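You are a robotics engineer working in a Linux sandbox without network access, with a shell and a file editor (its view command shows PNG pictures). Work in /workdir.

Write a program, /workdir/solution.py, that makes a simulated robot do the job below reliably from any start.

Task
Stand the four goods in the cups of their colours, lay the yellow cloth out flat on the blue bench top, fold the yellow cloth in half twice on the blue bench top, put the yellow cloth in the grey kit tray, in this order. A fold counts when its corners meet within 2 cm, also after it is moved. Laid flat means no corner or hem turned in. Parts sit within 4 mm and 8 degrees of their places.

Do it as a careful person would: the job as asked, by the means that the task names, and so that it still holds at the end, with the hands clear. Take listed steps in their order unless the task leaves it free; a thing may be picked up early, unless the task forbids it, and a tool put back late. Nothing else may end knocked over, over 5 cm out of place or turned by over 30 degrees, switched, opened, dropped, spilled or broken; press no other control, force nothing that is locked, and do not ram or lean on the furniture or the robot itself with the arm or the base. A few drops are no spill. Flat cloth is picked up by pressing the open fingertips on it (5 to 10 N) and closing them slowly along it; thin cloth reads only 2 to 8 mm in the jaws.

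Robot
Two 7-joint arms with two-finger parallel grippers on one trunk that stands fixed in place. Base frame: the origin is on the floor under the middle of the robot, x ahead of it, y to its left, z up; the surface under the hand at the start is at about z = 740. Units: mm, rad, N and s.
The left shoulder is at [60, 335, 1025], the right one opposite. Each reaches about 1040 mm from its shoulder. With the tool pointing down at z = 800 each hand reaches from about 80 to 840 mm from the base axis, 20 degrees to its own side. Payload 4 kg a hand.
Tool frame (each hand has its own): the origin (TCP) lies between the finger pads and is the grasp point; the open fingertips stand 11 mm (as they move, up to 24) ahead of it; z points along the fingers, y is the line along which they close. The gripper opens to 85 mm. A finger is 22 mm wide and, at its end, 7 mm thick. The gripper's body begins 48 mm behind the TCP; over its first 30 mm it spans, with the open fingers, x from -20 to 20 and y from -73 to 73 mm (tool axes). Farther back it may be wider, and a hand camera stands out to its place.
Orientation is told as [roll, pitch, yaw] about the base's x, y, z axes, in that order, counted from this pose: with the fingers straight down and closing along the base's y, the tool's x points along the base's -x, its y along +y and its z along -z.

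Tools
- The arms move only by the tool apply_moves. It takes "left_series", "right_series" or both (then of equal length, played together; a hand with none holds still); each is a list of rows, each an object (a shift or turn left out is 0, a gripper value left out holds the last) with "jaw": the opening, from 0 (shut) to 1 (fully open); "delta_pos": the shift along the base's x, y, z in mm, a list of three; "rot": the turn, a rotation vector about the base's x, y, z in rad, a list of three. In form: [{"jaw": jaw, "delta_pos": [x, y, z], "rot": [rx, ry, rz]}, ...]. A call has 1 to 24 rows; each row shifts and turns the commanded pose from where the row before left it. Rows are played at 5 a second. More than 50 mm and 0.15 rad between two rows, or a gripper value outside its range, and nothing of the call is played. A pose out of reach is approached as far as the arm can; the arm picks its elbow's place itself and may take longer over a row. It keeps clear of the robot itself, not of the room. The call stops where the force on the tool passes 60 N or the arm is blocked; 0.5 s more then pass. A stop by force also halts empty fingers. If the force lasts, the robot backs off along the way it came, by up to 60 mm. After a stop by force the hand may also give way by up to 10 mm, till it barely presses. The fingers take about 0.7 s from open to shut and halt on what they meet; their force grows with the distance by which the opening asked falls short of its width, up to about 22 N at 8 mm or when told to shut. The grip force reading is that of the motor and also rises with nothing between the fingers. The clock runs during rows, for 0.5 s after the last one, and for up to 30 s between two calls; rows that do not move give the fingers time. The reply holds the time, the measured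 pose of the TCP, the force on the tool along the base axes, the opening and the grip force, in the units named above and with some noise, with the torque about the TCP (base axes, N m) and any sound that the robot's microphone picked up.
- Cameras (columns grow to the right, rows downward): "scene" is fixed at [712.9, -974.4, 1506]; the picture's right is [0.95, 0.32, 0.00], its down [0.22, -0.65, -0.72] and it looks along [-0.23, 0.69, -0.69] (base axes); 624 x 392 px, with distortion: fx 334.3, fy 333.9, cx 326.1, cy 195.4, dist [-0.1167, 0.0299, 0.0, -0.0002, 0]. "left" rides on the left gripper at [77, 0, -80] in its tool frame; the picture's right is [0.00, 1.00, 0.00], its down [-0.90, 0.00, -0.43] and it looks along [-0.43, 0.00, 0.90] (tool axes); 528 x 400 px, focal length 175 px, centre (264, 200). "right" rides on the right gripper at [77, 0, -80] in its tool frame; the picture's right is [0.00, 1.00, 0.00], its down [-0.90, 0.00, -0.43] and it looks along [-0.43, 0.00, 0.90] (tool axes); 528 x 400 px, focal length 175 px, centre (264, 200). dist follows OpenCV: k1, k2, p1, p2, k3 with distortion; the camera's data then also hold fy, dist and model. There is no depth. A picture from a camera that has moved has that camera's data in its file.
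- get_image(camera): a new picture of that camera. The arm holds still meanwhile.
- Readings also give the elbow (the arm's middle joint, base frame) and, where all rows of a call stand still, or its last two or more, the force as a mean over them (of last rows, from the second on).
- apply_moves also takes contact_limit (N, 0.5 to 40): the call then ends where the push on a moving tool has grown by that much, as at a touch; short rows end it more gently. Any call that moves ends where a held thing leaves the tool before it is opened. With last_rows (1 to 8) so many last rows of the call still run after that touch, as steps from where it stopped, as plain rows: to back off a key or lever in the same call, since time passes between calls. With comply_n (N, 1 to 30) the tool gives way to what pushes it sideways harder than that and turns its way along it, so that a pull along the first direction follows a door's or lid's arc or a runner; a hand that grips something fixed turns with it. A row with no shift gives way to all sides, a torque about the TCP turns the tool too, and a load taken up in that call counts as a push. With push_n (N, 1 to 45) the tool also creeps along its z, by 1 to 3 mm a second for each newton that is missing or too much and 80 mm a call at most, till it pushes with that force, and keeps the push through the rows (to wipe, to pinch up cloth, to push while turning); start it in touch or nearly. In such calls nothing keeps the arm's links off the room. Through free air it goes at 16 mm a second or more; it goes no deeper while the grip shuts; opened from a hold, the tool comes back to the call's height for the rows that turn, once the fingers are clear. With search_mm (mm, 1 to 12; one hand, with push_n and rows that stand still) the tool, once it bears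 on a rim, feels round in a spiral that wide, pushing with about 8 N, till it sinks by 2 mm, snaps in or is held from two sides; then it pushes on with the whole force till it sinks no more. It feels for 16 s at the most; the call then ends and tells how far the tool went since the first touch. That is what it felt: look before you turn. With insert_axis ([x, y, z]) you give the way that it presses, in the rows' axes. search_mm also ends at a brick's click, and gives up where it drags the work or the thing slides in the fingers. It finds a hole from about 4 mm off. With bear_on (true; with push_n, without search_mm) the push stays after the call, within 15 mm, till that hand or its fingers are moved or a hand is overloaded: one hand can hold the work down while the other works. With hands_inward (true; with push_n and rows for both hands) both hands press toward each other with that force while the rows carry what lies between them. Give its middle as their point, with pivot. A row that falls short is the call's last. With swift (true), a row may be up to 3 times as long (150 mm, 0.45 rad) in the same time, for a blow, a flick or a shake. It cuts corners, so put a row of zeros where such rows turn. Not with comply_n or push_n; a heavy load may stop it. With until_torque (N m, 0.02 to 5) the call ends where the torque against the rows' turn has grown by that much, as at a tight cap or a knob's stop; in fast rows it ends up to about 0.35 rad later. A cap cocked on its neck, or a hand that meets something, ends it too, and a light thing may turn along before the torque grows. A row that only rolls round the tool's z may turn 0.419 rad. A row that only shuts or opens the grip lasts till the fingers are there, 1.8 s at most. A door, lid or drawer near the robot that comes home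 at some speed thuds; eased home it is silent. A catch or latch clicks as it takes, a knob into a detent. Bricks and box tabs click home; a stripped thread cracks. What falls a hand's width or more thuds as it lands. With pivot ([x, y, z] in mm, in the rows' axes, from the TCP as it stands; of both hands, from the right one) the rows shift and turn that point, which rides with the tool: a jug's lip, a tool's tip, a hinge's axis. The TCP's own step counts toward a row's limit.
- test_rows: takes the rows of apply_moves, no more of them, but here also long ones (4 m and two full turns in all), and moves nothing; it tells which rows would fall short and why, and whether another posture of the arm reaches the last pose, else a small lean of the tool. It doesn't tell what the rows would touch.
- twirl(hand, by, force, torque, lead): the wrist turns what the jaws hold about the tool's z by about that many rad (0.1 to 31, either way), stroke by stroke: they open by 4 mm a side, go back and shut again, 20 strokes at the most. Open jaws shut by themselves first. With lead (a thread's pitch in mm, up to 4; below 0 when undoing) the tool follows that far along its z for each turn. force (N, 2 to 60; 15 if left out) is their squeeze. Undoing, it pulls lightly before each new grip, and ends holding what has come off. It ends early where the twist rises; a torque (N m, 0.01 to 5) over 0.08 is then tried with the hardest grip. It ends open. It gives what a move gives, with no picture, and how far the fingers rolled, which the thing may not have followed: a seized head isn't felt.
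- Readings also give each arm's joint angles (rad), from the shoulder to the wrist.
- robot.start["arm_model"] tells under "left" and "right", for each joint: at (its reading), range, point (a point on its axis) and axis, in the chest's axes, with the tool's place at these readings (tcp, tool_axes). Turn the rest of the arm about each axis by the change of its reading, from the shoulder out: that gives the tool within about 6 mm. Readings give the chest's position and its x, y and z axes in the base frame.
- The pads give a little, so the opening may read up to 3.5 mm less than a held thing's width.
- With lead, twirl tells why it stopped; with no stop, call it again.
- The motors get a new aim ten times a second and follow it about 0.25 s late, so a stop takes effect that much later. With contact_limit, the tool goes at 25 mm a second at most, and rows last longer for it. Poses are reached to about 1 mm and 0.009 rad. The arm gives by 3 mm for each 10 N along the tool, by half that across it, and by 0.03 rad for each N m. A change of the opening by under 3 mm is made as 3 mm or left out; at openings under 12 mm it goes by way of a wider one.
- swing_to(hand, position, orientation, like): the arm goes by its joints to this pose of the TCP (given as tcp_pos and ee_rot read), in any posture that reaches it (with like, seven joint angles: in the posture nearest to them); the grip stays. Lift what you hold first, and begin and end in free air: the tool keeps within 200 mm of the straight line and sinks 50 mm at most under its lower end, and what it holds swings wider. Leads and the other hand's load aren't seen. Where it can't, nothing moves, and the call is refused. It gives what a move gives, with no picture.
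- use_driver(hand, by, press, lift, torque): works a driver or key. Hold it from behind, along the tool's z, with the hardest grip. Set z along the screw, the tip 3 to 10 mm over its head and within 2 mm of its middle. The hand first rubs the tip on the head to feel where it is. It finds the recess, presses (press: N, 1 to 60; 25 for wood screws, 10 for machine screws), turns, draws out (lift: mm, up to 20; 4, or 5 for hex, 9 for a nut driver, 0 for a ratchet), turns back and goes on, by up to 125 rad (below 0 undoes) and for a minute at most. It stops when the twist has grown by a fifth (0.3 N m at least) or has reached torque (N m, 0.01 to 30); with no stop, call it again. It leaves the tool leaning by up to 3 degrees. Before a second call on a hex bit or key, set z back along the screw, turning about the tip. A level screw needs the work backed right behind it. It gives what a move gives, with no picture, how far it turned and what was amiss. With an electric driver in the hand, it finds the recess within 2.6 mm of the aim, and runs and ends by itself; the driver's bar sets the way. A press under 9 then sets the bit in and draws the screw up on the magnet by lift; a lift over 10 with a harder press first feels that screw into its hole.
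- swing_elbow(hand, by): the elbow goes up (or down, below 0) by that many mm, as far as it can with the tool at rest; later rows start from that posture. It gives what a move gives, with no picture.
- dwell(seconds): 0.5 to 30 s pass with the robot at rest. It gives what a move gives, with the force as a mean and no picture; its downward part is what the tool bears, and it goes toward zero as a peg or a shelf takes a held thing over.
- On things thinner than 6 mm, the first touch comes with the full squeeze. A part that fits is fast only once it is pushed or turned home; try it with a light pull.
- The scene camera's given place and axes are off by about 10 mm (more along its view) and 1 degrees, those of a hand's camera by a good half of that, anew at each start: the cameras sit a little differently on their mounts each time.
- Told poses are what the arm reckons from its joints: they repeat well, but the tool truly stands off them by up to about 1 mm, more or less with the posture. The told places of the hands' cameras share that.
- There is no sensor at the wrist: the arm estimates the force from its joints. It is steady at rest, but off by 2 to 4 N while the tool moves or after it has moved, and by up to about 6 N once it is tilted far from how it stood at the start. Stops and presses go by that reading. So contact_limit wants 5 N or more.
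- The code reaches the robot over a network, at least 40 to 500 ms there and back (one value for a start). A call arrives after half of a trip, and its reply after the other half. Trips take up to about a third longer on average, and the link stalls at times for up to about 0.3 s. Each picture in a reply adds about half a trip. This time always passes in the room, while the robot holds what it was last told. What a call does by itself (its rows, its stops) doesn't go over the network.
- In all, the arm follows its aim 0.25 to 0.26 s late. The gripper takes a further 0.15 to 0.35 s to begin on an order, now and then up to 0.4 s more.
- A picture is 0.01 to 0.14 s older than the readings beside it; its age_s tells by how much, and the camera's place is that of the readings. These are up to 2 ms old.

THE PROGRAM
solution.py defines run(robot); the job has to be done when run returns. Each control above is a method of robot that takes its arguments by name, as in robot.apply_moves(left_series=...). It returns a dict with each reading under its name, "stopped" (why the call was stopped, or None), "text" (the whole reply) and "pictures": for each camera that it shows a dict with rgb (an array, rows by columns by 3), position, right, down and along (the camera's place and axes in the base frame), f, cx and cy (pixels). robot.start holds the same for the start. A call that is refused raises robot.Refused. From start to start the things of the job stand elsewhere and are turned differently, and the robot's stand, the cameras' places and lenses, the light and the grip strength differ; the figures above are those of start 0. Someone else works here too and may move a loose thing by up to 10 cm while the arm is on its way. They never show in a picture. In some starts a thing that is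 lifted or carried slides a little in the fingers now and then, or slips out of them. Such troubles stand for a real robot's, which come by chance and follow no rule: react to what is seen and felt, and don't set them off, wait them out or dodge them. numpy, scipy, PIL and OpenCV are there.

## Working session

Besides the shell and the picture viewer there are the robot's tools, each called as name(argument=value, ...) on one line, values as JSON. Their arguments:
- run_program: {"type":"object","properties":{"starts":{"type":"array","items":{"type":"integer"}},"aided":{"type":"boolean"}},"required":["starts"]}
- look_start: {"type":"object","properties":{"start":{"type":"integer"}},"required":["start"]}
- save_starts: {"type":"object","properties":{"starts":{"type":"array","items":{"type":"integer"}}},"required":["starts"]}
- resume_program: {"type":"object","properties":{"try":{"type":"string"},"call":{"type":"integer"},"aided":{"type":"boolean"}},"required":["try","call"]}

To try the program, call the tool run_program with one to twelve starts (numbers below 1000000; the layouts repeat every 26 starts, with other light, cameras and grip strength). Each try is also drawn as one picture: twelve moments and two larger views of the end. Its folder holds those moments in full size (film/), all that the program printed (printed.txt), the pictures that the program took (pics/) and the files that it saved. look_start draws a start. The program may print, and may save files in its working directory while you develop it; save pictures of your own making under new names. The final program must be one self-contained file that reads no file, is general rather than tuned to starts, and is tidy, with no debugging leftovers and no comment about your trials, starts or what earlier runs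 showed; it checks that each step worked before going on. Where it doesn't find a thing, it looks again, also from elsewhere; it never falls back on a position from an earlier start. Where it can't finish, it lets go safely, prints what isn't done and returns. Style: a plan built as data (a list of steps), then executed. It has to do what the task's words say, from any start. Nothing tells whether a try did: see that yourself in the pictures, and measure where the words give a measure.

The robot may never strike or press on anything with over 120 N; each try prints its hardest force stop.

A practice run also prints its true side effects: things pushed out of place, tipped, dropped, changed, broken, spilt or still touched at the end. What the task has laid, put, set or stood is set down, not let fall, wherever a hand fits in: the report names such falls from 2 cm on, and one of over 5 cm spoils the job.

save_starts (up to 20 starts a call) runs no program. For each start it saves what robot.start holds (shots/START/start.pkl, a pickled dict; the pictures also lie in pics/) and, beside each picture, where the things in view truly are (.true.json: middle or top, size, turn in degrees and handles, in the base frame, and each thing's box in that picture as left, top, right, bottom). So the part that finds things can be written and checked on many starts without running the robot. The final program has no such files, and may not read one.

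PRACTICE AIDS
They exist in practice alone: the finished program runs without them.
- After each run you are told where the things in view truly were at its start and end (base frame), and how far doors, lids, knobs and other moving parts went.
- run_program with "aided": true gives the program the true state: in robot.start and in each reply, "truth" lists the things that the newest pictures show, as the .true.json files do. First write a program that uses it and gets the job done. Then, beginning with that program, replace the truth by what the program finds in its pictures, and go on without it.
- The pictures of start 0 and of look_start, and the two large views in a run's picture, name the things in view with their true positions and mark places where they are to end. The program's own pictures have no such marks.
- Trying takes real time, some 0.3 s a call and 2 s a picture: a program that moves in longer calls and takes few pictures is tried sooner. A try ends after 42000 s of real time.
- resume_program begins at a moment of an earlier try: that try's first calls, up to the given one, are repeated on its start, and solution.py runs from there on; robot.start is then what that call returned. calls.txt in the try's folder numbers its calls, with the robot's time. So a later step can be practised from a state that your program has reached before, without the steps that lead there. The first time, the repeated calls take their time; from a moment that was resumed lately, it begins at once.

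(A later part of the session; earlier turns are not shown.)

```bash
cd /workdir && cat src/74_spread.py src/76_fold.py src/90_plan.py exp/dbg.py exp/v3.py dev/hook.py
```

```text
# ---------------------------------------------------------------- spreading the cloth

# One lift and lay: by a "tip" alone, by the two ends of the "length", or by the corners of an "edge".
Lift = namedtuple("Lift", "kind hold lay length")


def unevenness(outline):
    """Below 1 for a cloth that lies flat, with no corner or hem turned in."""
    debug("flat?", outline.spread, outline.sides, outline.corner_gaps, outline.raggedness)
    return max((1 - outline.spread) / 0.045, (CLOTH - outline.sides.min()) / 15, outline.corner_gaps.max() / 10,
               outline.raggedness / 8)


def tip_grip(outline, index):
    """A grip that closes across a tip of the outline."""
    tip = outline.points[index]
    flanks = outline.points[(index + np.r_[-22:-8, 9:23]) % len(outline.points)]
    inward = unit(flanks.mean(0) - tip)
    return Grip(tip + 26 * inward, heading(inward), 48.0)


def flank_grip(outline, index, partner, opening):
    """A grip on the edge beside a tip, on the side that lies farther from the line to the partner tip."""
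    points = outline.points
    flanks = [points[(index + way * np.array([26, 36, 46])) % len(points)][::way] for way in (1, -1)]
    axis = unit(points[partner] - points[index])
    before, place, after = max(flanks, key=lambda flank: abs(cross(axis, flank[1] - points[index])))
    inward = across(unit(after - before))
    return Grip(place + 12 * inward, heading(inward), opening)


def corner_grip(outline, index, partner, opening):
    """A grip at a corner that closes along the edge toward the partner corner, with the inner finger at rest."""
    if outline.angles(50.0)[index] < 1.2:
        return tip_grip(outline, index)
    corner = outline.points[index]
    edge = unit(outline.points[partner] - corner)
    inward = across(edge) * np.sign(cross(edge, outline.middle - corner))
    xy = corner + edge * (opening / 2 + VAR["flap"]) + 11 * inward
    for _ in range(20):
        inner, outer = (outline.depth(xy + side * opening / 2 * edge) for side in (1, -1))
        if inner < 8:
            xy = xy + 1.5 * inward
        elif outer < min(VAR["flap"] - 1, 6):
            xy = xy + 1.5 * edge
    return Grip(xy, heading(inward), opening, opening / 2 * edge)


def edge_pairs(outline, last):
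    """Pairs of corners, as (cost, first, second), ordered by how much they look like the ends of one of the
    cloth's own edges. What trailed in the last lay hung lowest, so it is a true corner."""
    points, angles = outline.points, outline.angles(30.0)
    ahead = points @ last.lay.direction - (points @ last.lay.direction).min() if last else np.zeros(len(points))
    pairs = []
    for first, second in itertools.permutations(outline.corners, 2):
        chord = points[second] - points[first]
        offsets = cross(outline.between(first, second) - points[first], unit(chord))
        if 190 < norm(chord) < 345 and offsets.max() < 70:
            cost = max(CLOTH - 5 - norm(chord), 3 * (norm(chord) - CLOTH - 8), 0) / 25 + offsets.max() / 12 - offsets.min() / 25
            cost += np.maximum(np.abs(angles[[first, second]] - np.pi / 2) - 0.2, 0).sum() / (0.5 if outline.spread > 0.6 else 1.0)
            pairs.append((cost + min(ahead[first], ahead[second]) / (40 if outline.spread > 0.85 else 15), first, second))
    return sorted(pairs)


def lift_by_two(job, outline, kind, grips):
    """The lift by two grips, laid sideways on with the cloth's body trailing, or None if the arms cannot make it."""
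    def lays_for(hold):
        body = cross(along(hold.heading), outline.middle - hold.middle)
        signs = [-np.sign(body)] if abs(body) > 40 else [1, -1]
        return plan_lays(job, np.pi / 2 + np.array([0, 0.3, -0.3]), hold.span, max(hold.span, CLOTH), [460, 400, 340], signs)

    hold, lay, comfort = best_hold(job, grips, lays_for)
    debug("comfort", comfort)
    return Lift(kind, hold, lay, 295 * min(1.0, 295 / hold.span)) if comfort > 0 else None


def lift_by_edge(job, outline, last, limit, opening):
    for cost, first, second in edge_pairs(outline, last)[:3]:
        debug("pair", cost, outline.points[first].round(), outline.points[second].round())
        grips = [corner_grip(outline, first, second, opening), corner_grip(outline, second, first, opening)]
        lift = cost < limit and lift_by_two(job, outline, "edge", grips)
        if lift:
            lift.hold.slack = np.clip(CLOTH - 8 - norm(outline.points[first] - outline.points[second]), 0, 14)
            return lift
    return None


def lift_by_length(job, outline, last, opening):
    """One grip is taken beside the blunter end, so that the two free corners do not come to lie on each other."""
    points = outline.points
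    distances = np.linalg.norm(points[:, None] - points, axis=2)
    ends = np.unravel_index(distances.argmax(), distances.shape)
    if distances.max() < 290:
        return None
    if last and last.kind == "tip":
        sharp, blunt = sorted(ends, key=lambda end: -points[end] @ last.lay.direction)
    else:
        sharp, blunt = sorted(ends, key=lambda end: outline.angles(60.0)[end])
    second = flank_grip(outline, blunt, sharp, opening) if distances.max() > 350 else tip_grip(outline, blunt)
    return lift_by_two(job, outline, "length", [tip_grip(outline, sharp), second])


def lift_by_tip(job, outline, last):
    points = outline.points
    reach = np.linalg.norm(points - outline.middle, axis=1) - 12 * outline.angles(24.0)
    if last and last.kind == "tip":
        reach -= points @ last.lay.direction
    hold, lay, _ = best_hold(job, [tip_grip(outline, np.argmax(reach))], lambda _: plan_lays(job, [0.0, -0.5], 0.0, 220, [490, 450, 410], [1]))
    return Lift("tip", hold, lay, 410.0)


def next_lift(job, outline, history, opening):
    """Choose how to lift the cloth next. Hung from one tip, it shows a true corner; hung by its length, a second
    one next to it; hung by these two, it opens."""
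    last = history[-1] if history else None
    kinds = [lift.kind for lift in history]
    open_enough = outline.spread > 0.56 and kinds[-6:] != ["edge"] * 6 or outline.spread > 0.8
    lift = lift_by_edge(job, outline, last, 9.0 if open_enough or kinds[-1:] == ["length"] else 1.2 if kinds[-1:] != ["edge"] else 0.0, opening)
    if not lift and kinds[-1:] != ["length"] and "tip" in kinds[-3:]:
        lift = lift_by_length(job, outline, last, opening)
    return lift or lift_by_tip(job, outline, last)


def release_corners(job, lift):
    shifts = {hand: SIDE[hand] * norm(grip.draw) * along(lift.lay.heading) for hand, grip in lift.hold.grips.items()}
    open_hands(job, shifts, 56.0)


def look_at_cloth(job):
    job.cloth = see_cloth(job, job.cloth_place)
    job.cloth_place = job.cloth.middle
    debug_tell(job, "seen", job.cloth)
    return job.cloth


def smooth_cloth(job, direction, tolerance):
    """Tow the laid cloth back, then to the sides and forward, while that may help. Returns whether it lies flat."""
    for way in (-direction, across(direction), -across(direction), direction):
        outline = job.cloth
        if outline.spread < 0.72 or unevenness(outline) < tolerance:
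            break
        k = int(np.argmax(cross(way, np.roll(outline.frame, -1, 0) - outline.frame)))
        poses = outline.corner_gaps[[k, (k + 1) % 4]].max() < VAR["gap"] and plan_tow(job, outline, k)
        if poses:
            tow(job, poses)
            look_at_cloth(job)
    return unevenness(job.cloth) < tolerance


def spread_cloth(job):
    """Lift and lay the cloth, each time by better corners, and smooth it until it lies flat."""
    history, misses = [], 0
    for attempt in range(30):
        try:
            outline = look_at_cloth(job)
            if smooth_cloth(job, history[-1].lay.direction if history else along(0.0), VAR["tol"]):
                return
            lift = next_lift(job, job.cloth, history, (VAR["w"] if job.cloth.spread > 0.56 else 32.0) + 5 * min(misses, 4))
            debug_hold(lift.hold, lift.lay, lift.kind)
            if not pinch(job, lift.hold):
                misses += 1
                continue
            hang_and_lay(job, lift.hold, lift.lay, lift.length, VAR["h"])
            release_corners(job, lift)
            history, misses, job.cloth_place = history + [lift], 0, lift.lay.end - lift.length / 2 * lift.lay.direction
        except Trouble as trouble:
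            note(f"The cloth needs another try: {trouble}.")
            free_hands(job)
            history, misses = [], misses + 1
    raise Trouble("the cloth does not lie flat")
# ---------------------------------------------------------------- folding the cloth and stowing it

def side_middle(outline, k):
    """Where the outline crosses the line between the middles of its frame's side k and the opposite one,
    and the inward direction there."""
    middles = (outline.frame + np.roll(outline.frame, -1, 0)) / 2
    inward = unit(middles[(k + 2) % 4] - middles[k])
    offsets = outline.points - middles[k]
    close = (np.abs(cross(offsets, inward)) < 30) & (offsets @ inward < 60)
    return middles[k] + inward * (np.median(offsets[close] @ inward) if close.any() else 0.0), inward


def fold(job, k, inset, opening, splay, lays_for):
    """Lift the cloth by the middles of side k and the opposite one, so that it hangs in two equal halves,
    and lay it down like that."""
    grips = [Grip(point + inset * inward, heading(inward), opening)
             for point, inward in (side_middle(job.cloth, side % 4) for side in (k, k + 2))]
    hold, lay, comfort = best_hold(job, grips, lays_for, splay)
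    debug("comfort", comfort)
    debug_hold(hold, lay)
    if comfort < 0:
        raise Trouble("the cloth lies out of reach")
    if not pinch(job, hold):
        raise Trouble("the fingers missed the cloth")
    hang_and_lay(job, hold, lay, (CLOTH - opening) / 2, 9.0)
    open_hands(job, {hand: 28 * lay.direction for hand in HANDS}, 50.0)
    job.go({hand: Pose(job.arms.pos(hand) + at(SIDE[hand] * 50 * along(lay.heading), 50.0)) for hand in HANDS})
    job.cloth, job.crease = see_cloth(job, lay.end - 55 * lay.direction), lay.direction
    job.cloth_place = job.cloth.middle
    debug_tell(job, "folded", job.cloth)


def has_size(outline, length, width):
    sides = np.sort(outline.sides)
    debug("size?", outline.spread, outline.sides, outline.corner_gaps, outline.raggedness)
    return np.abs(sides - [width, width, length, length]).max() < 40


def fold_once(job):
    def handy(ends, direction):
        return sum(np.maximum(np.linalg.norm(ends - 55 * direction - SHOULDER[hand][:2], axis=1) - 690, 0) for hand in HANDS)

    frame = job.cloth.frame
    k = int(abs(frame[1, 1] - frame[0, 1]) > abs(frame[2, 1] - frame[1, 1]))
    # Turned in the air by most of a quarter turn, the cloth lies right for both hands at the next fold.
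    fold(job, k, 12.0, 44.0, 0.0, lambda hold: plan_lays(job, [0.35], hold.span, CLOTH, [270, 240], wish=handy))
    if not has_size(job.cloth, CLOTH, CLOTH / 2):
        raise Trouble("the first fold is uneven")


def fold_again(job):
    def by_the_tray(ends, _):
        return 0.4 * np.linalg.norm(ends - job.tray.point(CLOTH_BAY, 0) - [50, 320], axis=1)

    fold(job, int(np.argmax(job.cloth.sides[:2])), 17.0, 82.0, 0.15,
         lambda hold: plan_lays(job, [np.pi / 2], hold.span, CLOTH / 2, [250, 220], [1], by_the_tray))
    if not has_size(job.cloth, CLOTH / 2, CLOTH / 2):
        raise Trouble("the second fold is uneven")


def tow_path(start, inward, behind, bay, entry):
    """Places, heights and headings for a hand that tows cloth, of which the length behind trails, in a curve
    to the tray and over its wall."""
    controls = np.array([start, start - 110 * inward, bay - 260 * entry, bay - 130 * entry])
    shares = np.linspace(0, 1, 13)[1:, None]
    curve = np.hstack([(1 - shares) ** 3, 3 * (1 - shares) ** 2 * shares, 3 * (1 - shares) * shares ** 2, shares ** 3]) @ controls
    last = (behind - 36) / 2
    way = [(xy, min(norm(xy - start) * 1.5, 95.0)) for xy in curve]
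    way += [(bay - 80 * entry, 90.0), (bay + (last - 30) * entry, 30.0), (bay + last * entry, 13.0)]
    tail, angles = start + behind * inward, [heading(-inward)]
    for xy, _ in way:
        angles.append(angles[-1] + wrap(heading(xy - tail) - angles[-1]))
        tail = xy - 0.7 * behind * along(angles[-1])
    angles[-2:] = [angles[-1] + wrap(heading(entry) - angles[-1])] * 2
    return [(at(xy, BENCH_Z + z), angle) for (xy, z), angle in zip(way, angles[1:])]


def stow_cloth(job):
    """Take the folded cloth by its crease and draw it over the tray's wall into its bay."""
    job.go({"left": PARKED["left"]})
    find_tray(job)
    edge, inward = min((side_middle(job.cloth, k) for k in range(4)), key=lambda side: side[1] @ job.crease)
    start, bay = edge + 36 * inward, job.tray.point(CLOTH_BAY, 0)
    behind = 2 * (job.cloth.middle - edge) @ inward - 36
    options = []
    for side, twist in itertools.product((-np.pi / 2, 0, np.pi / 2), (np.pi / 2, -np.pi / 2)):
        entry = along(job.tray.yaw + side)
        hold = Hold({CARRIER: Grip(edge + 8 * inward, heading(-inward) + twist, 56.0, 28 * inward)})
        path = tow_path(start, inward, behind, bay, entry)
        poses = [reaching(CARRIER, tip, angle + twist) for tip, angle in path]
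        comfort = min(roll_room(CARRIER, [hold.open_poses(5)[CARRIER]] + poses), hand_gap(poses[-1], job.obstacles()) - 3, 10)
        detour = np.linalg.norm(np.diff([tip for tip, _ in path], axis=0), axis=1).sum()
        options.append((comfort - 0.1 * detour, hold, poses, entry))
    _, hold, poses, entry = max(options, key=lambda option: option[0])
    debug("comfort", [round(option[0]) for option in options], entry)
    if not pinch(job, hold, floor=3.0):
        raise Trouble("the fingers missed the cloth")
    legs = [{CARRIER: pose, "step": 25} for pose in poses]
    job.go(*legs[:4]); debug_look(job, hold, "towing")
    job.go(*legs[4:]); debug_look(job, hold, "towed")
    open_hands(job, {CARRIER: 20 * entry}, 40.0)
    job.cloth, whole = trace_cloth(job.look_from(CARRIER, viewpoint(CARRIER, bay, 930.0, facing(CARRIER, bay, 0.5))), TRAY_FLOOR_Z + 5)
    debug_tell(job, "stowed", job.cloth)
# ---------------------------------------------------------------- the plan

PLAN = [
    ("find the bench and the tray", get_bearings),
    ("stand the four goods in their cups", stand_goods),
    ("lay the cloth out flat", spread_cloth),
    ("fold the cloth in half", fold_once),
    ("fold the cloth in half again", fold_again),
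    ("put the cloth in the tray", stow_cloth),
]


def run(robot):
    job = Job(robot)
    for index, (title, step) in enumerate(PLAN):
        try:
            step(job)
        except Trouble as trouble:
            note(f"Stopped: {trouble}.")
            note("Not done: " + "; ".join(title for title, _ in PLAN[index:]))
            return
        note(f"Done: {title}.")
# ======== dev helpers for the cloth stage
import os
_LIMIT = 700
VAR = dict(w=40.0, flap=5.0, h=12.0, tol=1.0, gap=24.0)
def truth(job):
    for e in _LOG[::-1]:
        for t in e[1].get('truth') or []:
            if 'own_corners' in t: return t
def debug_tell(job, label, outline=None):
    t = truth(job)
    if not t: note(label, 'call', len(_LOG) - 1); return
    c = np.array(t['own_corners'])
    d = [norm(c[k] - c[(k + 1) % 4]) for k in range(4)] + [norm(c[0] - c[2]), norm(c[1] - c[3])]
    note(label, 'call', len(_LOG) - 1, c.astype(int).tolist(), np.round(d).astype(int).tolist(), 'open', t['lies_open'], 'top', t['top_z'])
def debug_look(job, hold, label):
    job.look(next(iter(hold.grips))); debug_tell(job, label)
def debug_hold(hold, lay, kind='fold'):
    note('hold', len(_LOG) - 1, {h: [*np.round(g.xy, 1).tolist(), round(float(g.yaw), 2), g.opening] for h, g in hold.grips.items()}, 'span', hold.span, 'lay', lay.end, lay.direction, lay.travel, kind, 'slack', hold.slack)
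def debug_stroke(poses):
    note('stroke', [[(p.pos + p.rot[:, 2] * fingertip(0.0))[:2].round().astype(int).tolist() for p in path] for path in poses.values()], 'comfort', 0, [round(slant(p[0]), 2) for p in poses.values()])
def soft_goods(job):
    try: stand_goods(job)
    except Trouble as t: note('goods failed', t)
PLAN[1] = ('goods', soft_goods)
import random
_R = random.Random(os.urandom(8))
_LIMIT = 720
VAR['tol'] = 0.0
_next_lift = next_lift
def next_lift(job, outline, history, opening):
    kind = _R.choice(['air', 'press', 'press', 'press', 'inward'])
    flap = _R.choice([5.0, 12.0, 20.0]) if kind == 'press' else 5.0
    if outline.spread < 0.56: kind, flap = 'air', 5.0
    VAR.update(flap=flap, kind=kind, h=flap + 8)
    note('var', dict(kind=kind, flap=flap, w=opening))
    return _next_lift(job, outline, history, opening)
_release = release_corners
def release_corners(job, lift):
    hold, lay = lift.hold, lift.lay
    if lift.kind != 'edge' or VAR['kind'] == 'air': return _release(job, lift)
    def pose(height, wider, jaw=0.0): return hold.poses(lay.end, height, lay.heading, jaw, wider, True)
    tilt = 11 * np.sin(max(slant(p) for p in pose(0, 0).values()))
    line = at(along(lay.heading), 0.0)
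    if VAR['kind'] == 'press':
        inward = VAR['flap'] + 5
        job.go({**pose(2.5 + tilt, -2 * inward), 'rows': 4})
        job.go({**{h: Pose() for h in HANDS}, 'rows': 3}, push_n=5.0)
        here = {h: job.arms.pos(h) for h in HANDS}
        w = {h: min(g.opening, 40.0) for h, g in hold.grips.items()}
        job.go(*({h: Pose(here[h] + SIDE[h] * line * (a * w[h] / 2 + b * inward), None, a * w[h]) for h in HANDS}
                 for a, b in ((0, 0.5), (0.33, 1), (0.66, 1), (1, 1), (1, 1), (1, 1))), push_n=5.0)
        job.go({**{h: Pose(job.arms.pos(h) + 70 * UP) for h in HANDS}, 'step': 24})
    if VAR['kind'] == 'inward':
        job.go({**pose(3 + tilt, -16), 'rows': 3})
        here = {h: job.arms.pos(h) for h in HANDS}
        job.go(*({h: Pose(here[h] - SIDE[h] * line * a + z * UP, None, j) for h in HANDS} for a, z, j in ((7, 0, 14), (14, 0, 28), (14, 0, 28), (22, 4, 28), (32, 12, 28), (36, 40, 28), (30, 70, 28))))
_smooth = smooth_cloth
def smooth_cloth(job, direction, tolerance):
    _smooth(job, direction, 0.9); return False
def debug_look(job, hold, label): pass
# ======== dev only
import pickle as _pk, time as _tm, traceback as _tb
np.set_printoptions(precision=2, suppress=True, linewidth=220)
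_f = open('dbg.txt', 'w'); _LOG = []
def _fmt(x):
    if isinstance(x, (float, np.floating)): return '%.2f' % x
    if isinstance(x, (Tray, Bench)): return str(np.array(x))
    return str(x)
def debug(*a): print('   ', *map(_fmt, a), file=_f, flush=True)
def note(*a): print('##', *map(_fmt, a), file=_f, flush=True)
class _Rec:
    def __init__(s, r): s._r = r; s.start = r.start; s.Refused = r.Refused; _LOG.append(('start', r.start, {}))
    def __getattr__(s, n):
        def f(**k):
            t = _tm.time(); r = getattr(s._r, n)(**k); _LOG.append((n, r, k))
            o = {a: b for a, b in k.items() if 'series' not in a}
            if 'left_tcp_pos' in r:
                hs = [h for h in HANDS if h + '_series' in k or k.get('hand') == h]
                print(len(_LOG) - 1, 't%.1f' % r['t'], n if n != 'apply_moves' else 'mv%d' % len(k[hs[0] + '_series']), o or '',
                      *['%s%s w%.1f F%s e%d' % (h[0], np.round(r[h + '_tcp_pos']).astype(int).tolist(), r[h + '_gripper_width'], np.round(r[h + '_contact_force']).astype(int).tolist(), r[h + '_elbow'][1]) for h in hs],
                      r['stopped'] or '', *[f'{a}: {b}' for a, b in r.items() if 'reach' in a or 'sound' in a or 'heard' in a], file=_f, flush=True)
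            else: print(len(_LOG) - 1, n, o, file=_f, flush=True)
            if r.get('t', 0) > globals().get('_LIMIT', 1e9): raise RuntimeError('dev time limit')
            return r
        return f
_run = run
_JOBS = []; _init0 = Job.__init__
def _init1(self, robot): _JOBS.append(self); _init0(self, robot)
Job.__init__ = _init1
def run(robot):
    t = _tm.time()
    try: _run(_Rec(robot))
    except Exception: print(_tb.format_exc(), file=_f, flush=True); print('CRASH')
    finally:
        print('wall %.0f cpu %.0f' % (_tm.time() - t, _tm.process_time()), file=_f, flush=True)
        _pk.dump(_LOG, open('log.pkl', 'wb'))
        j = _JOBS[0]
        _pk.dump(dict(cams={h: vars(c) for h, c in j.cameras.items()}, bench=tuple(j.bench), tray=tuple(j.tray)), open('job.pkl', 'wb'))
```

```bash
cd /workdir && cat src/60_goods.py src/62_goods_plan.py
```

```text
# ---------------------------------------------------------------- keeping track of the tray and the goods

CARRIER = "right"


def in_cup(job, colour):
    return standing(GOODS[colour], job.tray.cup(colour), TRAY_FLOOR_Z)


def set_tray(job, tray):
    """Note where the tray is, along with the goods that stand in it."""
    job.tray = tray
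    job.goods.update({colour: in_cup(job, colour) for colour in job.seated})


def see_tray(job, view, held=None):
    """Update the tray's place from a picture. Returns whether the cups were where they were expected."""
    placings = [in_cup(job, colour) for colour in job.seated] + ([held] if held else [])
    hidden = sum(silhouette(view, p._replace(foot=p.foot + UP * max(CUP_RIM_Z - p.foot[2], 0))) for p in placings)
    tray = refit_tray(view, job.tray, hidden)
    debug("tray", tray, job.tray)
    if tray:
        set_tray(job, tray)
    return bool(tray)


def find_tray(job):
    """Look at the tray from above and follow it if it has been shifted."""
    for z, twist in ((1000.0, 0.3), (930.0, 1.5), (1060.0, 0.9), (950.0, 2.8), (900.0, 0.3)):
        middle = job.tray.point(CUP_ROW / 2, 0)
        view = job.look_from(CARRIER, viewpoint(CARRIER, middle, z, facing(CARRIER, middle, twist), 0.1))
        if see_tray(job, view):
            return
        set_tray(job, match_tray(view, job.tray) or job.tray)
        if see_tray(job, view):
            return
    raise Trouble("the tray was not found again")


def sight_of(job, view, colour):
    return Sight(view, GOODS[colour], job.bench, job.tray)


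def shows_seated(job, view, colour):
    """Whether a picture from the side shows the good upright in its cup: by its body above the rim or,
    where little of that shows, by its colour filling the cup's mouth."""
    sight, cup = sight_of(job, view, colour), job.tray.cup(colour)
    if len(sight.pixels) >= 40:
        return sight.left_out(in_cup(job, colour), 2) < 0.1
    mouth = cup + CUPS[colour][1] * (0.25 * unit(view.eye[:2] - cup) + np.r_[0.15 * circle(6), 0.35 * circle(12)])
    return sample(view.mask(colour), view.project(at(mouth, CUP_RIM_Z))).mean() > 0.8


def examine(job, colour, place):
    """Look at a good from several sides to tell how it stands or lies."""
    sights = []
    poses = [viewpoint(CARRIER, place, TRAVEL_Z + 15, facing(CARRIER, place, twist)) for twist in (0.2, 1.4, 2.6, 3.8, 4.9)]
    for pose in [pose for pose in poses if job.wall_gap(pose) > 15]:
        sights += filter(None, [sight_of(job, job.look_from(CARRIER, pose), colour)])
        placing = locate_good(sights) if len(sights) >= 3 else None
        if placing:
            debug("examined", placing.foot, placing.axis)
            floor = TRAY_FLOOR_Z if job.tray.distance(placing.foot) < 0 else BENCH_Z
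            return standing(placing.good, placing.middle, floor) if placing.upright and placing.foot[2] < floor + 8 else placing
    return None


def find_goods(job, colours, views):
    """Note where these goods are: from the given pictures if they show them standing, else by searching
    the bench and examining what shows their colour."""
    job.lost |= set(colours)
    tours = itertools.chain(bench_tour(job), bench_tour(job, 900.0))
    patience = {colour: 2 for colour in colours}
    while views:
        for colour in job.lost & set(colours):
            sights = sorted(filter(None, (sight_of(job, view, colour) for view in views)), key=lambda s: -s.sure.sum())
            placing = next(filter(None, (spot_standing(sight, job.tray) for sight in sights[:2])), None)
            if sights and not placing and patience[colour]:
                patience[colour] -= 1
                placing = examine(job, colour, sights[0].place())
            if placing:
                job.goods[colour] = placing
                job.lost.remove(colour)
        views = list(itertools.islice(tours, 1)) if job.lost & set(colours) else []


def check_cups(job):
    """Look at the row of cups from the side, note which goods stand in them, and find the others."""
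    yaws = job.tray.yaw + np.array([-0.5, -0.15, 0.3, np.pi - 0.5, np.pi, np.pi + 0.5])
    poses = [Pose(at(job.tray.point(CUP_ROW, 0) - 70 * along(yaw), TRAVEL_Z + 20), tool(yaw), JAW_MAX) for yaw in yaws]
    seated = set()
    for pose in [pose for pose in poses if ease(CARRIER, pose.pos, pose.rot) > 0 and job.wall_gap(pose) > 15][:3]:
        view = job.look_from(CARRIER, pose)
        if not see_tray(job, view):
            find_tray(job)
        seated |= {colour for colour in GOODS if shows_seated(job, view, colour)}
        debug("check", seated)
        if job.seated <= seated:
            break
    job.seated = seated
    job.lost -= seated
    set_tray(job, job.tray)
    find_goods(job, set(GOODS) - seated, job.views[-3:])
# ---------------------------------------------------------------- planning how to move a good

# A way to move a good: the hand's pose where it takes it and where it lets go, and whether that is the cup.
Transfer = namedtuple("Transfer", "placing pick put into_cup merit")


def wide(good):
    return 2 * girth(good) + 24


def ajar(good):
    return 2 * girth(good) + 9


def grip_height(good, pitch):
    """The lowest grip that keeps the fingertips above the cup's rim and the palm clear of the good's top."""
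    for height in np.arange(good.grip[0], good.grip[1] + 1, 2.0):
        pose = Pose(UP * height, tool(0.0, pitch), 2 * girth(good))
        if hand_corners(pose)[:, 2].min() > 24 and hand_gap(pose, standing(good, [0, 0], 0.0).cloud(), slice(5)) > 4:
            return height
    return None


def pose_merit(job, pose, points, heap=()):
    """How safe and easy a pose is, along with the straight way up from it; 0 is the least to accept."""
    points = points[np.linalg.norm(points[:, :2] - pose.pos[:2], axis=1) < 230]
    high = pose._replace(pos=pose.pos + 90 * UP)
    merit = min(14.0, ease(CARRIER, pose.pos, pose.rot), ease(CARRIER, high.pos, high.rot))
    if merit >= 0:
        merit = min(merit, job.wall_gap(pose) - 15, hand_gap(pose, heap) + 4)
    for lift in (0, 25, 55):
        if merit >= 0:
            merit = min(merit, hand_gap(pose._replace(pos=pose.pos + lift * UP), points) - 2.5)
    return merit


def best_yaw(job, pose, pivot, points, heap=()):
    """The pose turned about the upright line through pivot to its best yaw, as (merit, pose)."""
    spins = [turn(UP * (facing(CARRIER, pivot[:2], twist) - yaw_of(pose.rot))) for twist in np.arange(0.25, 5.2, 0.2)]
    poses = [Pose(pivot + spin @ (pose.pos - pivot), spin @ pose.rot, pose.jaw) for spin in spins]
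    merits = [pose_merit(job, pose, points, heap) for pose in poses]
    best = max(range(len(poses)), key=lambda k: merits[k] - 0.05 * abs(k - 6) - 50 * (merits[k] < 0))
    return merits[best], poses[best]


def free_spot(job, good, near):
    """A bare place on the bench, within easy reach, to put a good on for a new grip."""
    bench = job.bench
    grid = np.stack(np.meshgrid(np.arange(max(bench.near + 90, 380), min(bench.far - 130, 660), 20.0),
                                np.arange(bench.right + 70, 80, 20.0)), -1).reshape(-1, 2)
    taken = np.concatenate([job.obstacles(good.colour), job.heap])[::3, :2]
    room = np.minimum(np.linalg.norm(grid[:, None] - taken, axis=2).min(1), job.tray.distance(grid))
    return grid[np.argmax(np.minimum(room, 90) - 0.08 * np.linalg.norm(grid - near, axis=1))]


def upright_transfers(job, placing, spot, points):
    """Ways to take a standing good to its cup or, where that fails, to the spot."""
    good = placing.good
    for pitch in (0.0, 0.3, -0.3, 0.5, -0.5, 0.7, -0.7, 0.9, -0.9):
        height = grip_height(good, pitch)
        if height is None:
            continue
        hand = Pose(placing.point(height), tool(0.0, pitch), wide(good))
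        pick_merit, pick = best_yaw(job, hand, hand.pos, points, job.heap)
        cost = 5 * abs(pitch) + 0.6 * (height - good.grip[0])
        for target, into_cup in ((in_cup(job, good.colour), True), (standing(good, spot), False)):
            hand = hand._replace(pos=target.point(height), jaw=ajar(good) if into_cup else wide(good))
            merit, put = best_yaw(job, hand, hand.pos, points, () if into_cup else job.heap)
            merit = min(0.4 * pick_merit, merit)
            yield Transfer(placing, pick, put, into_cup, merit - cost - 30 * (not into_cup) - 100 * (merit < 0))
            if merit >= 0 or pick_merit < 0:
                break


def fallen_transfers(job, placing, spot, points):
    """Ways to stand a fallen good up on the spot or, where the hand cannot lean enough, to lay it there."""
    good, slope = placing.good, np.arcsin(placing.axis[2])
    floor = TRAY_FLOOR_Z if job.tray.distance(placing.middle) < 0 else BENCH_Z
    upward = unit(UP - placing.axis * placing.axis[2])
    for lean, way, opening in itertools.product((0.8, 0.55, 1.0, 0.3, 0.0, -0.4), (1, -1), (wide(good), ajar(good) + 3)):
        rot = tool(heading(placing.axis) + (np.pi if way < 0 else 0.0), way * lean)
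        corners = hand_corners(Pose(np.zeros(3), rot, 2 * girth(good)))
        start = placing.point(min(good.body[-1][0] - 12, 40.0))
        picks = [Pose(start - rot[:, 2] * ((corners @ upward).min() + dip) / (rot[:, 2] @ upward), rot, opening)
                 for dip in (13.0, 10.0, 7.5, 5.0)]
        picks = [(pose_merit(job, pick, points, job.heap) + 1.5, pick) for pick in picks
                 if pick.pos[2] + corners[:, 2].min() > floor + 2]
        if not picks:
            continue
        pick_merit, pick = next((entry for entry in picks if entry[0] >= 0), picks[-1])
        stands = lean + slope > 0.5
        swing = turn(unit(np.cross(placing.axis, UP)) * (stands * np.pi / 2 - slope))
        rest = Placing(good, at(spot, BENCH_Z + girth(good) * (not stands)), swing @ placing.axis)
        hand = Pose(rest.foot + swing @ (pick.pos - placing.foot), swing @ rot, wide(good))
        merit, put = best_yaw(job, hand, rest.middle, points, job.heap) if pick_merit >= 0 else (pick_merit, hand)
        merit = min(merit, pick_merit, 4.0)
        cost = 30 + 20 * (not stands) + 5 * abs(lean + slope - 0.8) + (wide(good) - opening) / 4
        yield Transfer(placing, pick, put, False, merit - cost - 100 * (merit < 0))


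def plan_transfer(job, placing):
    transfers = upright_transfers if placing.upright else fallen_transfers
    options = transfers(job, placing, free_spot(job, placing.good, placing.foot[:2]), job.obstacles(placing.good.colour))
    return max(options, key=lambda option: option.merit, default=Transfer(placing, None, None, False, -np.inf))


def segment_gaps(start, end, points):
    """Level distances from each of the points to each of the segments from start to end."""
    start, end = np.broadcast_arrays(np.atleast_2d(start), np.atleast_2d(end))
    way, offsets = (end - start)[:, None], points[:, :2] - start[:, None]
    share = np.clip((offsets * way).sum(2) / ((way ** 2).sum(2) + 1e-9), 0, 1)
    return np.linalg.norm(offsets - share[..., None] * way, axis=2)


def route(job, start, gates, points, room):
    """The short level way from start by one bend to one of the gates that leaves most room to the points,
    as (bend, gate)."""
    bends = np.stack(np.meshgrid(*[np.arange(-400.0, 401, 40)] * 2), -1).reshape(-1, 2) + start
    bends = bends[(job.bench.margins(bends).min(1) > min(job.bench.margins(start).min() - 1, 70))]
    wanted = np.minimum(room, np.linalg.norm(points[:, :2] - start, axis=1) - 1)
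    options = []
    for gate in gates:
        gaps = np.minimum(segment_gaps(start, bends, points), segment_gaps(bends, gate, points))
        cost = (np.linalg.norm(bends - start, axis=1) + np.linalg.norm(bends - gate, axis=1)
                + 30 * np.max(wanted - gaps, axis=1, initial=0.0))
        options.append((cost.min(), bends[cost.argmin()], gate))
    return min(options, key=lambda option: option[0])[1:]


def carry_path(job, held, transfer):
    """Poses, row by row, that carry the held good slowly and as low as what lies on its way allows, so that
    it stays upright if it slips. They end beside its cup, from where the camera sees that, or over its spot."""
    here, put = job.pose(CARRIER), transfer.put
    points = np.concatenate([job.obstacles(held.good.colour), job.heap])
    start, goal = held.middle[:2], held.carried(here, put)
    sides = sorted((transfer.into_cup * side * put.rot[:, 1] for side in (-80, 80)),
                   key=lambda side: -ease(CARRIER, put.pos + side + 45 * UP, put.rot))
    gates = [(goal.middle + side)[:2] for side in sides[:1 + (ease(CARRIER, put.pos + sides[1] + 45 * UP, put.rot) > -6)]]
    for foot_z in BENCH_Z + np.array([44.0, 70, 100, 135]):
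        bend, gate = route(job, start, gates, points[points[:, 2] > foot_z - 10][::3], girth(held.good) + 32)
        first = here.pos + UP * max(foot_z - held.cloud()[:, 2].min(), 0.0)
        last = put.pos + UP * (foot_z - goal.cloud()[:, 2].min())
        first[2] = max(first[2], last[2])
        legs = [Pose(first), Pose(at(bend + here.pos[:2] - start, first[2]), put.rot if norm(bend - start) > norm(gate - bend) else None),
                Pose(last + at(gate - goal.middle[:2], 0.0), put.rot), Pose(last)]
        legs = [{CARRIER: pose, "step": 13} for pose in legs]
        gap = 99.0
        for pose in job.arms.trace(legs)[CARRIER]:
            if norm((pose.pos - here.pos)[:2]) > 8 and norm((pose.pos - last)[:2]) > 8:
                near = points[np.linalg.norm(points[:, :2] - pose.pos[:2], axis=1) < 190]
                load = held.carried(here, pose).cloud()[::2]
                pose = pose._replace(jaw=here.jaw)
                gap = min(gap, hand_gap(pose, near), job.wall_gap(pose),
                          np.linalg.norm(near[::2, None] - load, axis=2).min(initial=99.0) - 1)
        debug("carry", foot_z, bend, gate, gap)
        if gap > 7:
            break
    return job.arms.trace(legs[:-1])[CARRIER][1:]
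```

```bash
cd /workdir && cat src/64_goods_move.py; cat dev/story.py dev/zoom.py dev/seq.py; sed -n 1,64p dev/lib.py
```

```text
# ---------------------------------------------------------------- standing the goods in their cups

class Load:
    """A good in the fingers."""

    def __init__(self, job, placing):
        self.job, self.good, self.grip, self.gripped = job, placing.good, job.pose(CARRIER), placing
        self.slid = 0.0

    def at(self, pose=None):
        return self.gripped.carried(self.grip, pose or self.job.pose(CARRIER))

    @property
    def held(self):
        return self.job.arms.opening(CARRIER) > girth(self.good)

    def check(self):
        """See whether the good has slid down in the fingers, and raise the hand by as much. Returns the picture."""
        job, placing = self.job, self.at()
        view = job.look(CARRIER)
        sight = sight_of(job, view, self.good.colour)
        if not self.held:
            raise Trouble("it slipped out of the fingers")
        if sight and placing.foot[2] > BENCH_Z:
            slides = np.arange(0.0, min(placing.foot[2] - BENCH_Z, 60.0), 2.0)
            misfits = np.array([sight.misfit(placing._replace(foot=placing.foot - slide * UP)) for slide in slides])
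            slide = slides[np.argmin(misfits + 0.0015 * slides)]
            debug("slide", slide, misfits[0], misfits.min(), job.arms.opening(CARRIER))
            if slide > 6:
                self.gripped = placing._replace(foot=placing.foot - slide * UP).carried(job.pose(CARRIER), self.grip)
                self.slid += slide
                job.go({CARRIER: Pose(job.arms.pos(CARRIER) + slide * UP), "step": 13})
        return view

    def lower(self, floor):
        """Lower the good until it bears on something. Returns how far above the floor it then seems to be."""
        def gap():
            return self.at().cloud()[:, 2].min() - floor

        for _ in range(3):
            before = gap()
            touched = self.job.arms.move({CARRIER: Pose(self.job.arms.pos(CARRIER) - UP * (before + 6)), "step": 5},
                                         contact_limit=6.0)
            if not self.held:
                raise Trouble("it slipped out of the fingers")
            if gap() < 3 or not touched or before - gap() < 1.5:
                break
        return gap()


def take(job, transfer):
    """Close in on the good, checking its place on the way, and grip it. Returns None if it was not there."""
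    placing, pick = transfer.placing, transfer.pick
    good = placing.good
    stations = [above(pick), pick]
    if placing.upright and pick.rot[2, 0] > 0.1:
        # Pitched like this, the camera would look straight down on the good's head and miss its body.
        rot = tool(yaw_of(pick.rot))
        stations.insert(0, drawn_in(CARRIER, above(Pose(pick.pos + 25 * rot[:, 0], rot, pick.jaw))))
    view = job.look_from(CARRIER, stations[0])
    for index in range(len(stations)):
        view = job.look(CARRIER) if index else view
        seen = refit_good(sight_of(job, view, good.colour), placing)
        debug("seen", seen and seen.foot, bare_share(view, placing))
        if seen and norm(seen.middle - placing.middle) < 7 and seen.axis @ placing.axis > 0.99:
            if abs(unit(view.eye - placing.middle) @ placing.axis) < 0.96:
                stations = [station._replace(pos=station.pos + seen.middle - placing.middle) for station in stations]
                placing = seen
        elif seen or bare_share(view, placing) > 0.25:
            job.go(job.rise(CARRIER))
            find_goods(job, [good.colour], [view])
            return None
        goal = stations[min(index + 1, len(stations) - 1)]
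        if norm(goal.pos - job.arms.pos(CARRIER)) > 1.2:
            job.go({CARRIER: Pose(at(goal.pos, max(job.arms.pos(CARRIER)[2], goal.pos[2])), goal.rot)},
                   {CARRIER: goal, "step": 25}, {})
    job.go({CARRIER: Pose(jaw=2 * girth(good) + 6)}, {CARRIER: Pose(jaw=0.0), "rows": 3})
    here = job.pose(CARRIER)
    closing = here.rot[:, 1]
    load = Load(job, Placing(good, placing.foot - closing * (closing @ (placing.foot - here.pos)),
                             unit(placing.axis - closing * (closing @ placing.axis))))
    if not load.held:
        raise Trouble("the fingers missed it")
    return load


def carry(job, load, transfer):
    """Take the load to where its transfer nearly ends, checking it before it crosses the tray's wall.
    Returns the picture from there."""
    path = carry_path(job, load.at(), transfer)
    distances = np.array([job.tray.distance(load.at(pose).middle) for pose in path])
    wall = int(np.argmax(distances < girth(load.good) + 22))
    for part in filter(None, (path[:wall], path[wall:])):
        job.go(*({CARRIER: pose._replace(pos=pose.pos + load.slid * UP)} for pose in part), {})
        view = load.check()
    return view


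def put_down(job, load, transfer):
    """Carry the load to where the transfer ends and set it down there."""
    view = carry(job, load, transfer)
    if not transfer.into_cup:
        load.lower(BENCH_Z)
        return
    if not see_tray(job, view, load.at()):
        raise Trouble("the cups are not where they were")
    here = job.pose(CARRIER)
    rot = turn(np.cross(load.at().axis, UP)) @ here.rot
    shift = in_cup(job, load.good.colour).point(34.0) - load.at(Pose(here.pos, rot)).foot
    job.go({CARRIER: Pose(here.pos + at(shift, max(shift[2], 0.0)), rot), "step": 13}, {CARRIER: Pose(here.pos + shift), "step": 13}, {})
    gap = load.lower(TRAY_FLOOR_Z)
    debug("gap", gap, job.arms.force(CARRIER))
    if 7 < gap < 30:
        job.arms.move({CARRIER: Pose(), "rows": 3}, push_n=6.0, search_mm=5.0, insert_axis=[0.0, 0.0, -1.0])
        gap = load.at().foot[2] - TRAY_FLOOR_Z
        debug("searched", gap)
    if gap > 15:
        raise Trouble("it does not go into its cup")


def put_back(job, load):
    """Set a good that is still in the fingers down where it was taken."""
    here, grip = job.pose(CARRIER), load.grip
    high = max(here.pos[2] + 100, grip.pos[2] + load.slid + 150)
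    floor = load.gripped.cloud()[:, 2].min() + load.slid
    job.go({CARRIER: Pose(at(here.pos, high)), "step": 20}, {CARRIER: Pose(at(grip.pos, high), grip.rot), "step": 20},
           {CARRIER: Pose(grip.pos + (load.slid + 55) * UP), "step": 20})
    load.lower(floor)


def let_go(job, opening):
    """Open the fingers, gently at first, and lift the hand away."""
    job.go({CARRIER: Pose(jaw=min(job.arms.opening(CARRIER) + 12, opening)), "rows": 3}, {CARRIER: Pose(jaw=opening), "rows": 2})
    job.go({**job.rise(CARRIER), "step": 30})


def move_good(job, transfer):
    """Carry out a transfer; after a mishap, free the hand and look where things are."""
    good, load = transfer.placing.good, None
    try:
        load = take(job, transfer)
        if load:
            debug("held", load.at().foot, load.grip.jaw)
            put_down(job, load, transfer)
            job.goods[good.colour] = load.at()
            let_go(job, transfer.put.jaw)
            if transfer.into_cup:
                job.seated.add(good.colour)
            else:
                find_goods(job, [good.colour], [job.look(CARRIER)])
    except Trouble as trouble:
        note(f"The {good.name} needs another try: {trouble}.")
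        if load and load.held:
            with contextlib.suppress(Trouble):
                put_back(job, load)
        let_go(job, wide(good))
        check_cups(job)


def stand_goods(job):
    """Stand every good in its cup, shortest first where the others leave room for it."""
    job.go({"left": job.resting("left")})
    find_goods(job, list(GOODS), job.views[-8:])
    fruitless = 0
    for _ in range(14):
        transfers = []
        waiting = [colour for colour in GOODS if colour not in job.lost | job.seated]
        # A good that lies about may be in the others' way, so it comes first.
        for colour in sorted(waiting, key=lambda colour: job.goods[colour].upright):
            transfers.append(plan_transfer(job, job.goods[colour]))
            if transfers[-1].merit > -80:
                break
        transfer = max(transfers, key=lambda option: option.merit, default=None)
        if transfer and transfer.merit > -145:
            debug("plan", transfer.placing.good.colour, transfer.placing.foot, transfer.placing.axis, transfer.into_cup, transfer.merit, transfer.pick.pos, transfer.pick.rot[:, 2], yaw_of(transfer.pick.rot), yaw_of(transfer.put.rot))
            move_good(job, transfer)
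        else:
            check_cups(job)
            fruitless += 1
            if len(job.seated) == len(GOODS):
                return
            if fruitless > 2:
                break
    raise Trouble("not in its cup: " + ", ".join(GOODS[colour].name for colour in GOODS if colour not in job.seated))
# usage: story.py NNN : one line per start with the sequence of actions and the unevenness after each
import sys,re,glob; sys.path.insert(0,'/workdir/dev'); from lib import *
def events(run):
    L,cams,V,b,t=loadc(run); txt=open(f'/workdir/runs/{run}/dbg.txt').read().split('\n'); out=[]; act=dict(kind='start'); var={}
    for l in txt:
        m=re.match(r'## (seen|folded|stowed) call (\d+)',l)
        if m:
            v=[v for v in V if v.i<=int(m[2])][-1]; o,_=trace_cloth(v); tr=thing(v.truth,'cloth','own_corners')
            out.append(dict(act,label=m[1],o=o,v=v,c=np.array(tr['own_corners']) if tr else None,t=v.state['t'])); act=dict(kind='-')
        elif l.startswith('## var'): var=eval(l[7:],{'np':np})
        elif l.startswith('## hold'):
            m=re.match(r"## hold \d+ (\{.*?\}) span (\S+) lay \[.*?\] \[(.*?)\] (\d+) (\w+) slack (\S+)",l)
            act=dict(kind=m[5],var=var,grips=eval(m[1],{'np':np}),span=float(m[2]),d=np.array(m[3].split(),float),travel=int(m[4]),slack=float(m[6]))
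        elif l.startswith('## stroke'): act=dict(kind='tow',ways=np.array(eval(re.match(r'## stroke (\[.*\]) comfort',l)[1])))
        elif 'pinched' in l:
            act['jaws']=eval(re.search(r'\[.*?\]',l)[0])
            if min(act['jaws'])<=0.7 or max(act['jaws'])>=18: act['kind']+='MISS'
        elif 'another try' in l: act['kind']+='!'+l[32:52]
    return out
if __name__=='__main__':
    for d in sorted(glob.glob(f'/workdir/runs/{sys.argv[1]}_start*')):
        E=events(os.path.basename(d)); s=''
        for e in E:
            if not e['o']: s+=' none'; continue
            u=unevenness(e['o']); k=e['kind']; k={'tip':'T','length':'L','edge':'E','tow':'w','start':'S'}.get(k,k)
            if k=='E' and e['var'].get('kind'): k+=e['var']['kind'][0]+str(int(e['var']['flap']))+':'
            s+=f" {k}{e['o'].spread*100:.0f}"+(f"({u:.1f})" if e['o'].spread>0.9 else '')+('*' if u<1 else '')
        print(os.path.basename(d)[4:],'t%d'%E[0]['t'] if E else '',s)
# usage: zoom.py cols RUN call:corner ... : close top views of a true corner
import sys,re; sys.path.insert(0,'/workdir/dev'); from lib import *
ims=[]
for a in sys.argv[2:]:
    if '_' in a: run=a; L,cams,V,b,t=loadc(run); continue
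    i,k=map(int,a.split(':')); v=[v for v in V if v.i<=i][-1]; T=thing(v.truth,'cloth'); p=np.array(T['own_corners'][k])
    im=topview(v,c=p[:2],half=65,cell=0.5); g=cv2.cvtColor(im,cv2.COLOR_BGR2GRAY).astype(float); m=np.median(g[g>np.percentile(g,55)])
    im=np.clip(im*(np.clip(1+2.2*(g-m)/m,0.3,1.5)/np.maximum(g/m,0.2)*(g>0.72*m)+(g<=0.72*m))[...,None],0,255).astype('uint8')
    cv2.putText(im,f'{run[9:]} #{v.i} c{k} z{int(p[2])}',(4,16),0,0.5,(255,255,255),1); ims.append(im)
tile(ims,int(sys.argv[1]))
# usage: seq.py cols scale RUN[:from:to]... : top views of every 'seen'/'folded'/'stowed' with the grips chosen next
import sys,re; sys.path.insert(0,'/workdir/dev'); from lib import *
ims=[]
for a in sys.argv[3:]:
    run,*rng=a.split(':'); L,cams,V,b,t=loadc(run); txt=open(f'/workdir/runs/{run}/dbg.txt').read()
    ev=re.findall(r"## (seen|folded|stowed) call (\d+)|## hold \d+ (\{.*?\}) span.*?lay \[.*?\] (\[.*?\])|## var (.*)|## stroke (\[.*\]) comfort (\S+)",txt)
    out=[]
    for lab,call,hold,d,var,ways,comf in ev:
        if lab:
            v=[v for v in V if v.i<=int(call)][-1]; o,_=trace_cloth(v); c=o.middle if o else v.eye[:2]
            im=topview(v,c=c); cv2.putText(im,f'{run[4:]} {lab} #{v.i} {o.spread if o else 0:.2f}',(4,18),0,0.65,(255,255,255),2); out.append(im)
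        elif hold and out:
            draw_grips(out[-1],{h:Grip(np.array(g[:2]),g[2],g[3]) for h,g in eval(hold,{'np':np}).items()},c)
            d=np.array(d[1:-1].split(),float); cv2.arrowedLine(out[-1],(40,420),tuple((np.array([40,420])-30*d[::-1]).astype(int).tolist()),(255,255,255),2)
        elif ways and out and float(comf)>-50:
            for w in np.array(eval(ways)):
                px=lambda q:tuple(int(x) for x in (c+230-q)[::-1]); cv2.circle(out[-1],px(w[0]),7,(0,0,255),2); cv2.line(out[-1],px(w[0]),px(w[-1]),(0,0,255),1)
        elif var and out: cv2.putText(out[-1],re.sub(r"[{}' ]",'',var),(80,450),0,0.55,(255,255,255),1)
    ims+=out[slice(*[int(x) if x else None for x in rng])] if rng else out
tile(ims,int(sys.argv[1]),sc=float(sys.argv[2]))
import glob,pickle,sys,time,os
os.environ.setdefault('OMP_NUM_THREADS','1'); os.environ.setdefault('OPENBLAS_NUM_THREADS','1')
exec(compile('\n\n'.join(open(f).read() for f in sorted(glob.glob('/workdir/src/*.py'))),'sol','exec'))
def debug(*a):
    if os.environ.get("D"): print("   ",*a)
VAR=dict(w=40.0,flap=5.0,h=12.0,tol=1.0,gap=24.0)
np.set_printoptions(precision=2,suppress=True,linewidth=200)
def load(run):
    L=pickle.load(open(f'/workdir/runs/{run}/log.pkl','rb')); st=L[0][1]; cams={}; V=[]
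    for h in HANDS:
        if os.path.exists(f'/workdir/runs/{run}/job.pkl'):
            cams[h]=Camera.__new__(Camera); vars(cams[h]).update(pickle.load(open(f'/workdir/runs/{run}/job.pkl','rb'))['cams'][h])
        else: cams[h]=Camera(st['pictures'][h],np.array(st[h+'_tcp_pos'])); cams[h].balance(st['pictures'][h])
    last=None
    for i,e in enumerate(L):
        r=e[1]
        if 'left_tcp_pos' in r: last=r
        for h in HANDS:
            if h in r.get('pictures',{}) and last:
                v=View(h,cams[h],r['pictures'][h],last[h+'_tcp_pos']); v.i=i; v.state=last; v.truth=r.get('truth'); V.append(v)
    return L,cams,V
def thing(T,n,key='centre'):
    for t in T or []:
        if n in t['name'] and key in t: return t
def bgr(v): return np.clip(v.rgb[:,:,::-1]*255,0,255).astype('uint8').copy()
def tile(ims,cols,out='/workdir/view/a.png',sc=1):
    ims=[cv2.resize(i,None,fx=sc,fy=sc,interpolation=cv2.INTER_AREA if sc<1 else cv2.INTER_CUBIC) for i in ims]
    h=max(i.shape[0] for i in ims); w=max(i.shape[1] for i in ims)
    ims=[cv2.copyMakeBorder(i,0,h-i.shape[0],0,w-i.shape[1],0) for i in ims]
    while len(ims)%cols: ims.append(np.zeros_like(ims[0]))
    cv2.imwrite(out,np.vstack([np.hstack(ims[i:i+cols]) for i in range(0,len(ims),cols)]))
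_cal={}
def loadc(run):
    L,cams,V=load(run); f=f'/workdir/runs/{run}/fix.pkl'
    if os.path.exists(f'/workdir/runs/{run}/job.pkl'):
        j=pickle.load(open(f'/workdir/runs/{run}/job.pkl','rb')); return L,cams,V,Bench(*j['bench']),Tray(*j['tray'])
    if not os.path.exists(f):
        k=next((i for i in range(2,len(V)-7) if [v.hand for v in V[i:i+8]]==['left','right']*4),None)
        b,t,a=calibrate(V[k:k+8],cams); pickle.dump(({h:cams[h].fix for h in cams},tuple(b),tuple(t)),open(f,'wb'))
    fx,b,t=pickle.load(open(f,'rb'))
    for h in cams: cams[h].fix=fx[h]
    return L,cams,V,Bench(*b),Tray(*t)
def topview(v,c=None,half=230,cell=1.0,z=743,marks=True):
    t=thing(v.truth,'cloth')
    if c is None: c=np.array(t['centre'][:2])
    g=np.arange(half,-half,-cell); G=np.stack(np.meshgrid(g,g,indexing='ij'),-1)+c
    im=cv2.remap(bgr(v),v.project(at(G,z)).astype('float32'),None,cv2.INTER_CUBIC)
    if t and marks:
        for k,p in enumerate(t['own_corners']):
            q=v.on_level(v.project(np.array(p)),z); px=((c+half-q)/cell)[::-1].astype(int)
            cv2.circle(im,tuple(map(int,px)),4,(0,0,255) if p[2]<748 else (255,0,255),1); cv2.putText(im,str(k),(int(px[0])+5,int(px[1])-5),0,0.4,(0,0,0),1)
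    return im
def draw_outline(im,o,c,half=230,frame=True):
    px=lambda q:tuple(int(round(x)) for x in (c+half-q)[::-1])
    for p in o.points[::2]: cv2.circle(im,px(p),0,(0,0,0),-1)
    for k in o.corners: cv2.circle(im,px(o.points[k]),6,(255,255,255),1)
    if frame:
        for k in range(4): cv2.line(im,px(o.frame[k-1]),px(o.frame[k]),(0,255,0),1)
def draw_grips(im,grips,c,half=230):
    for h,g in grips.items():
        a=along(g.yaw); n=across(a)
        for s in (-1,1):
            q=np.array([g.xy+a*u+n*s*(g.opening/2+w) for u,w in ((-11,0),(11,0),(11,7),(-11,7))])
            cv2.polylines(im,[np.round((c+half-q)[:,::-1]).astype(np.int32)],True,(0,0,255) if h=='right' else (255,0,0),2)
```

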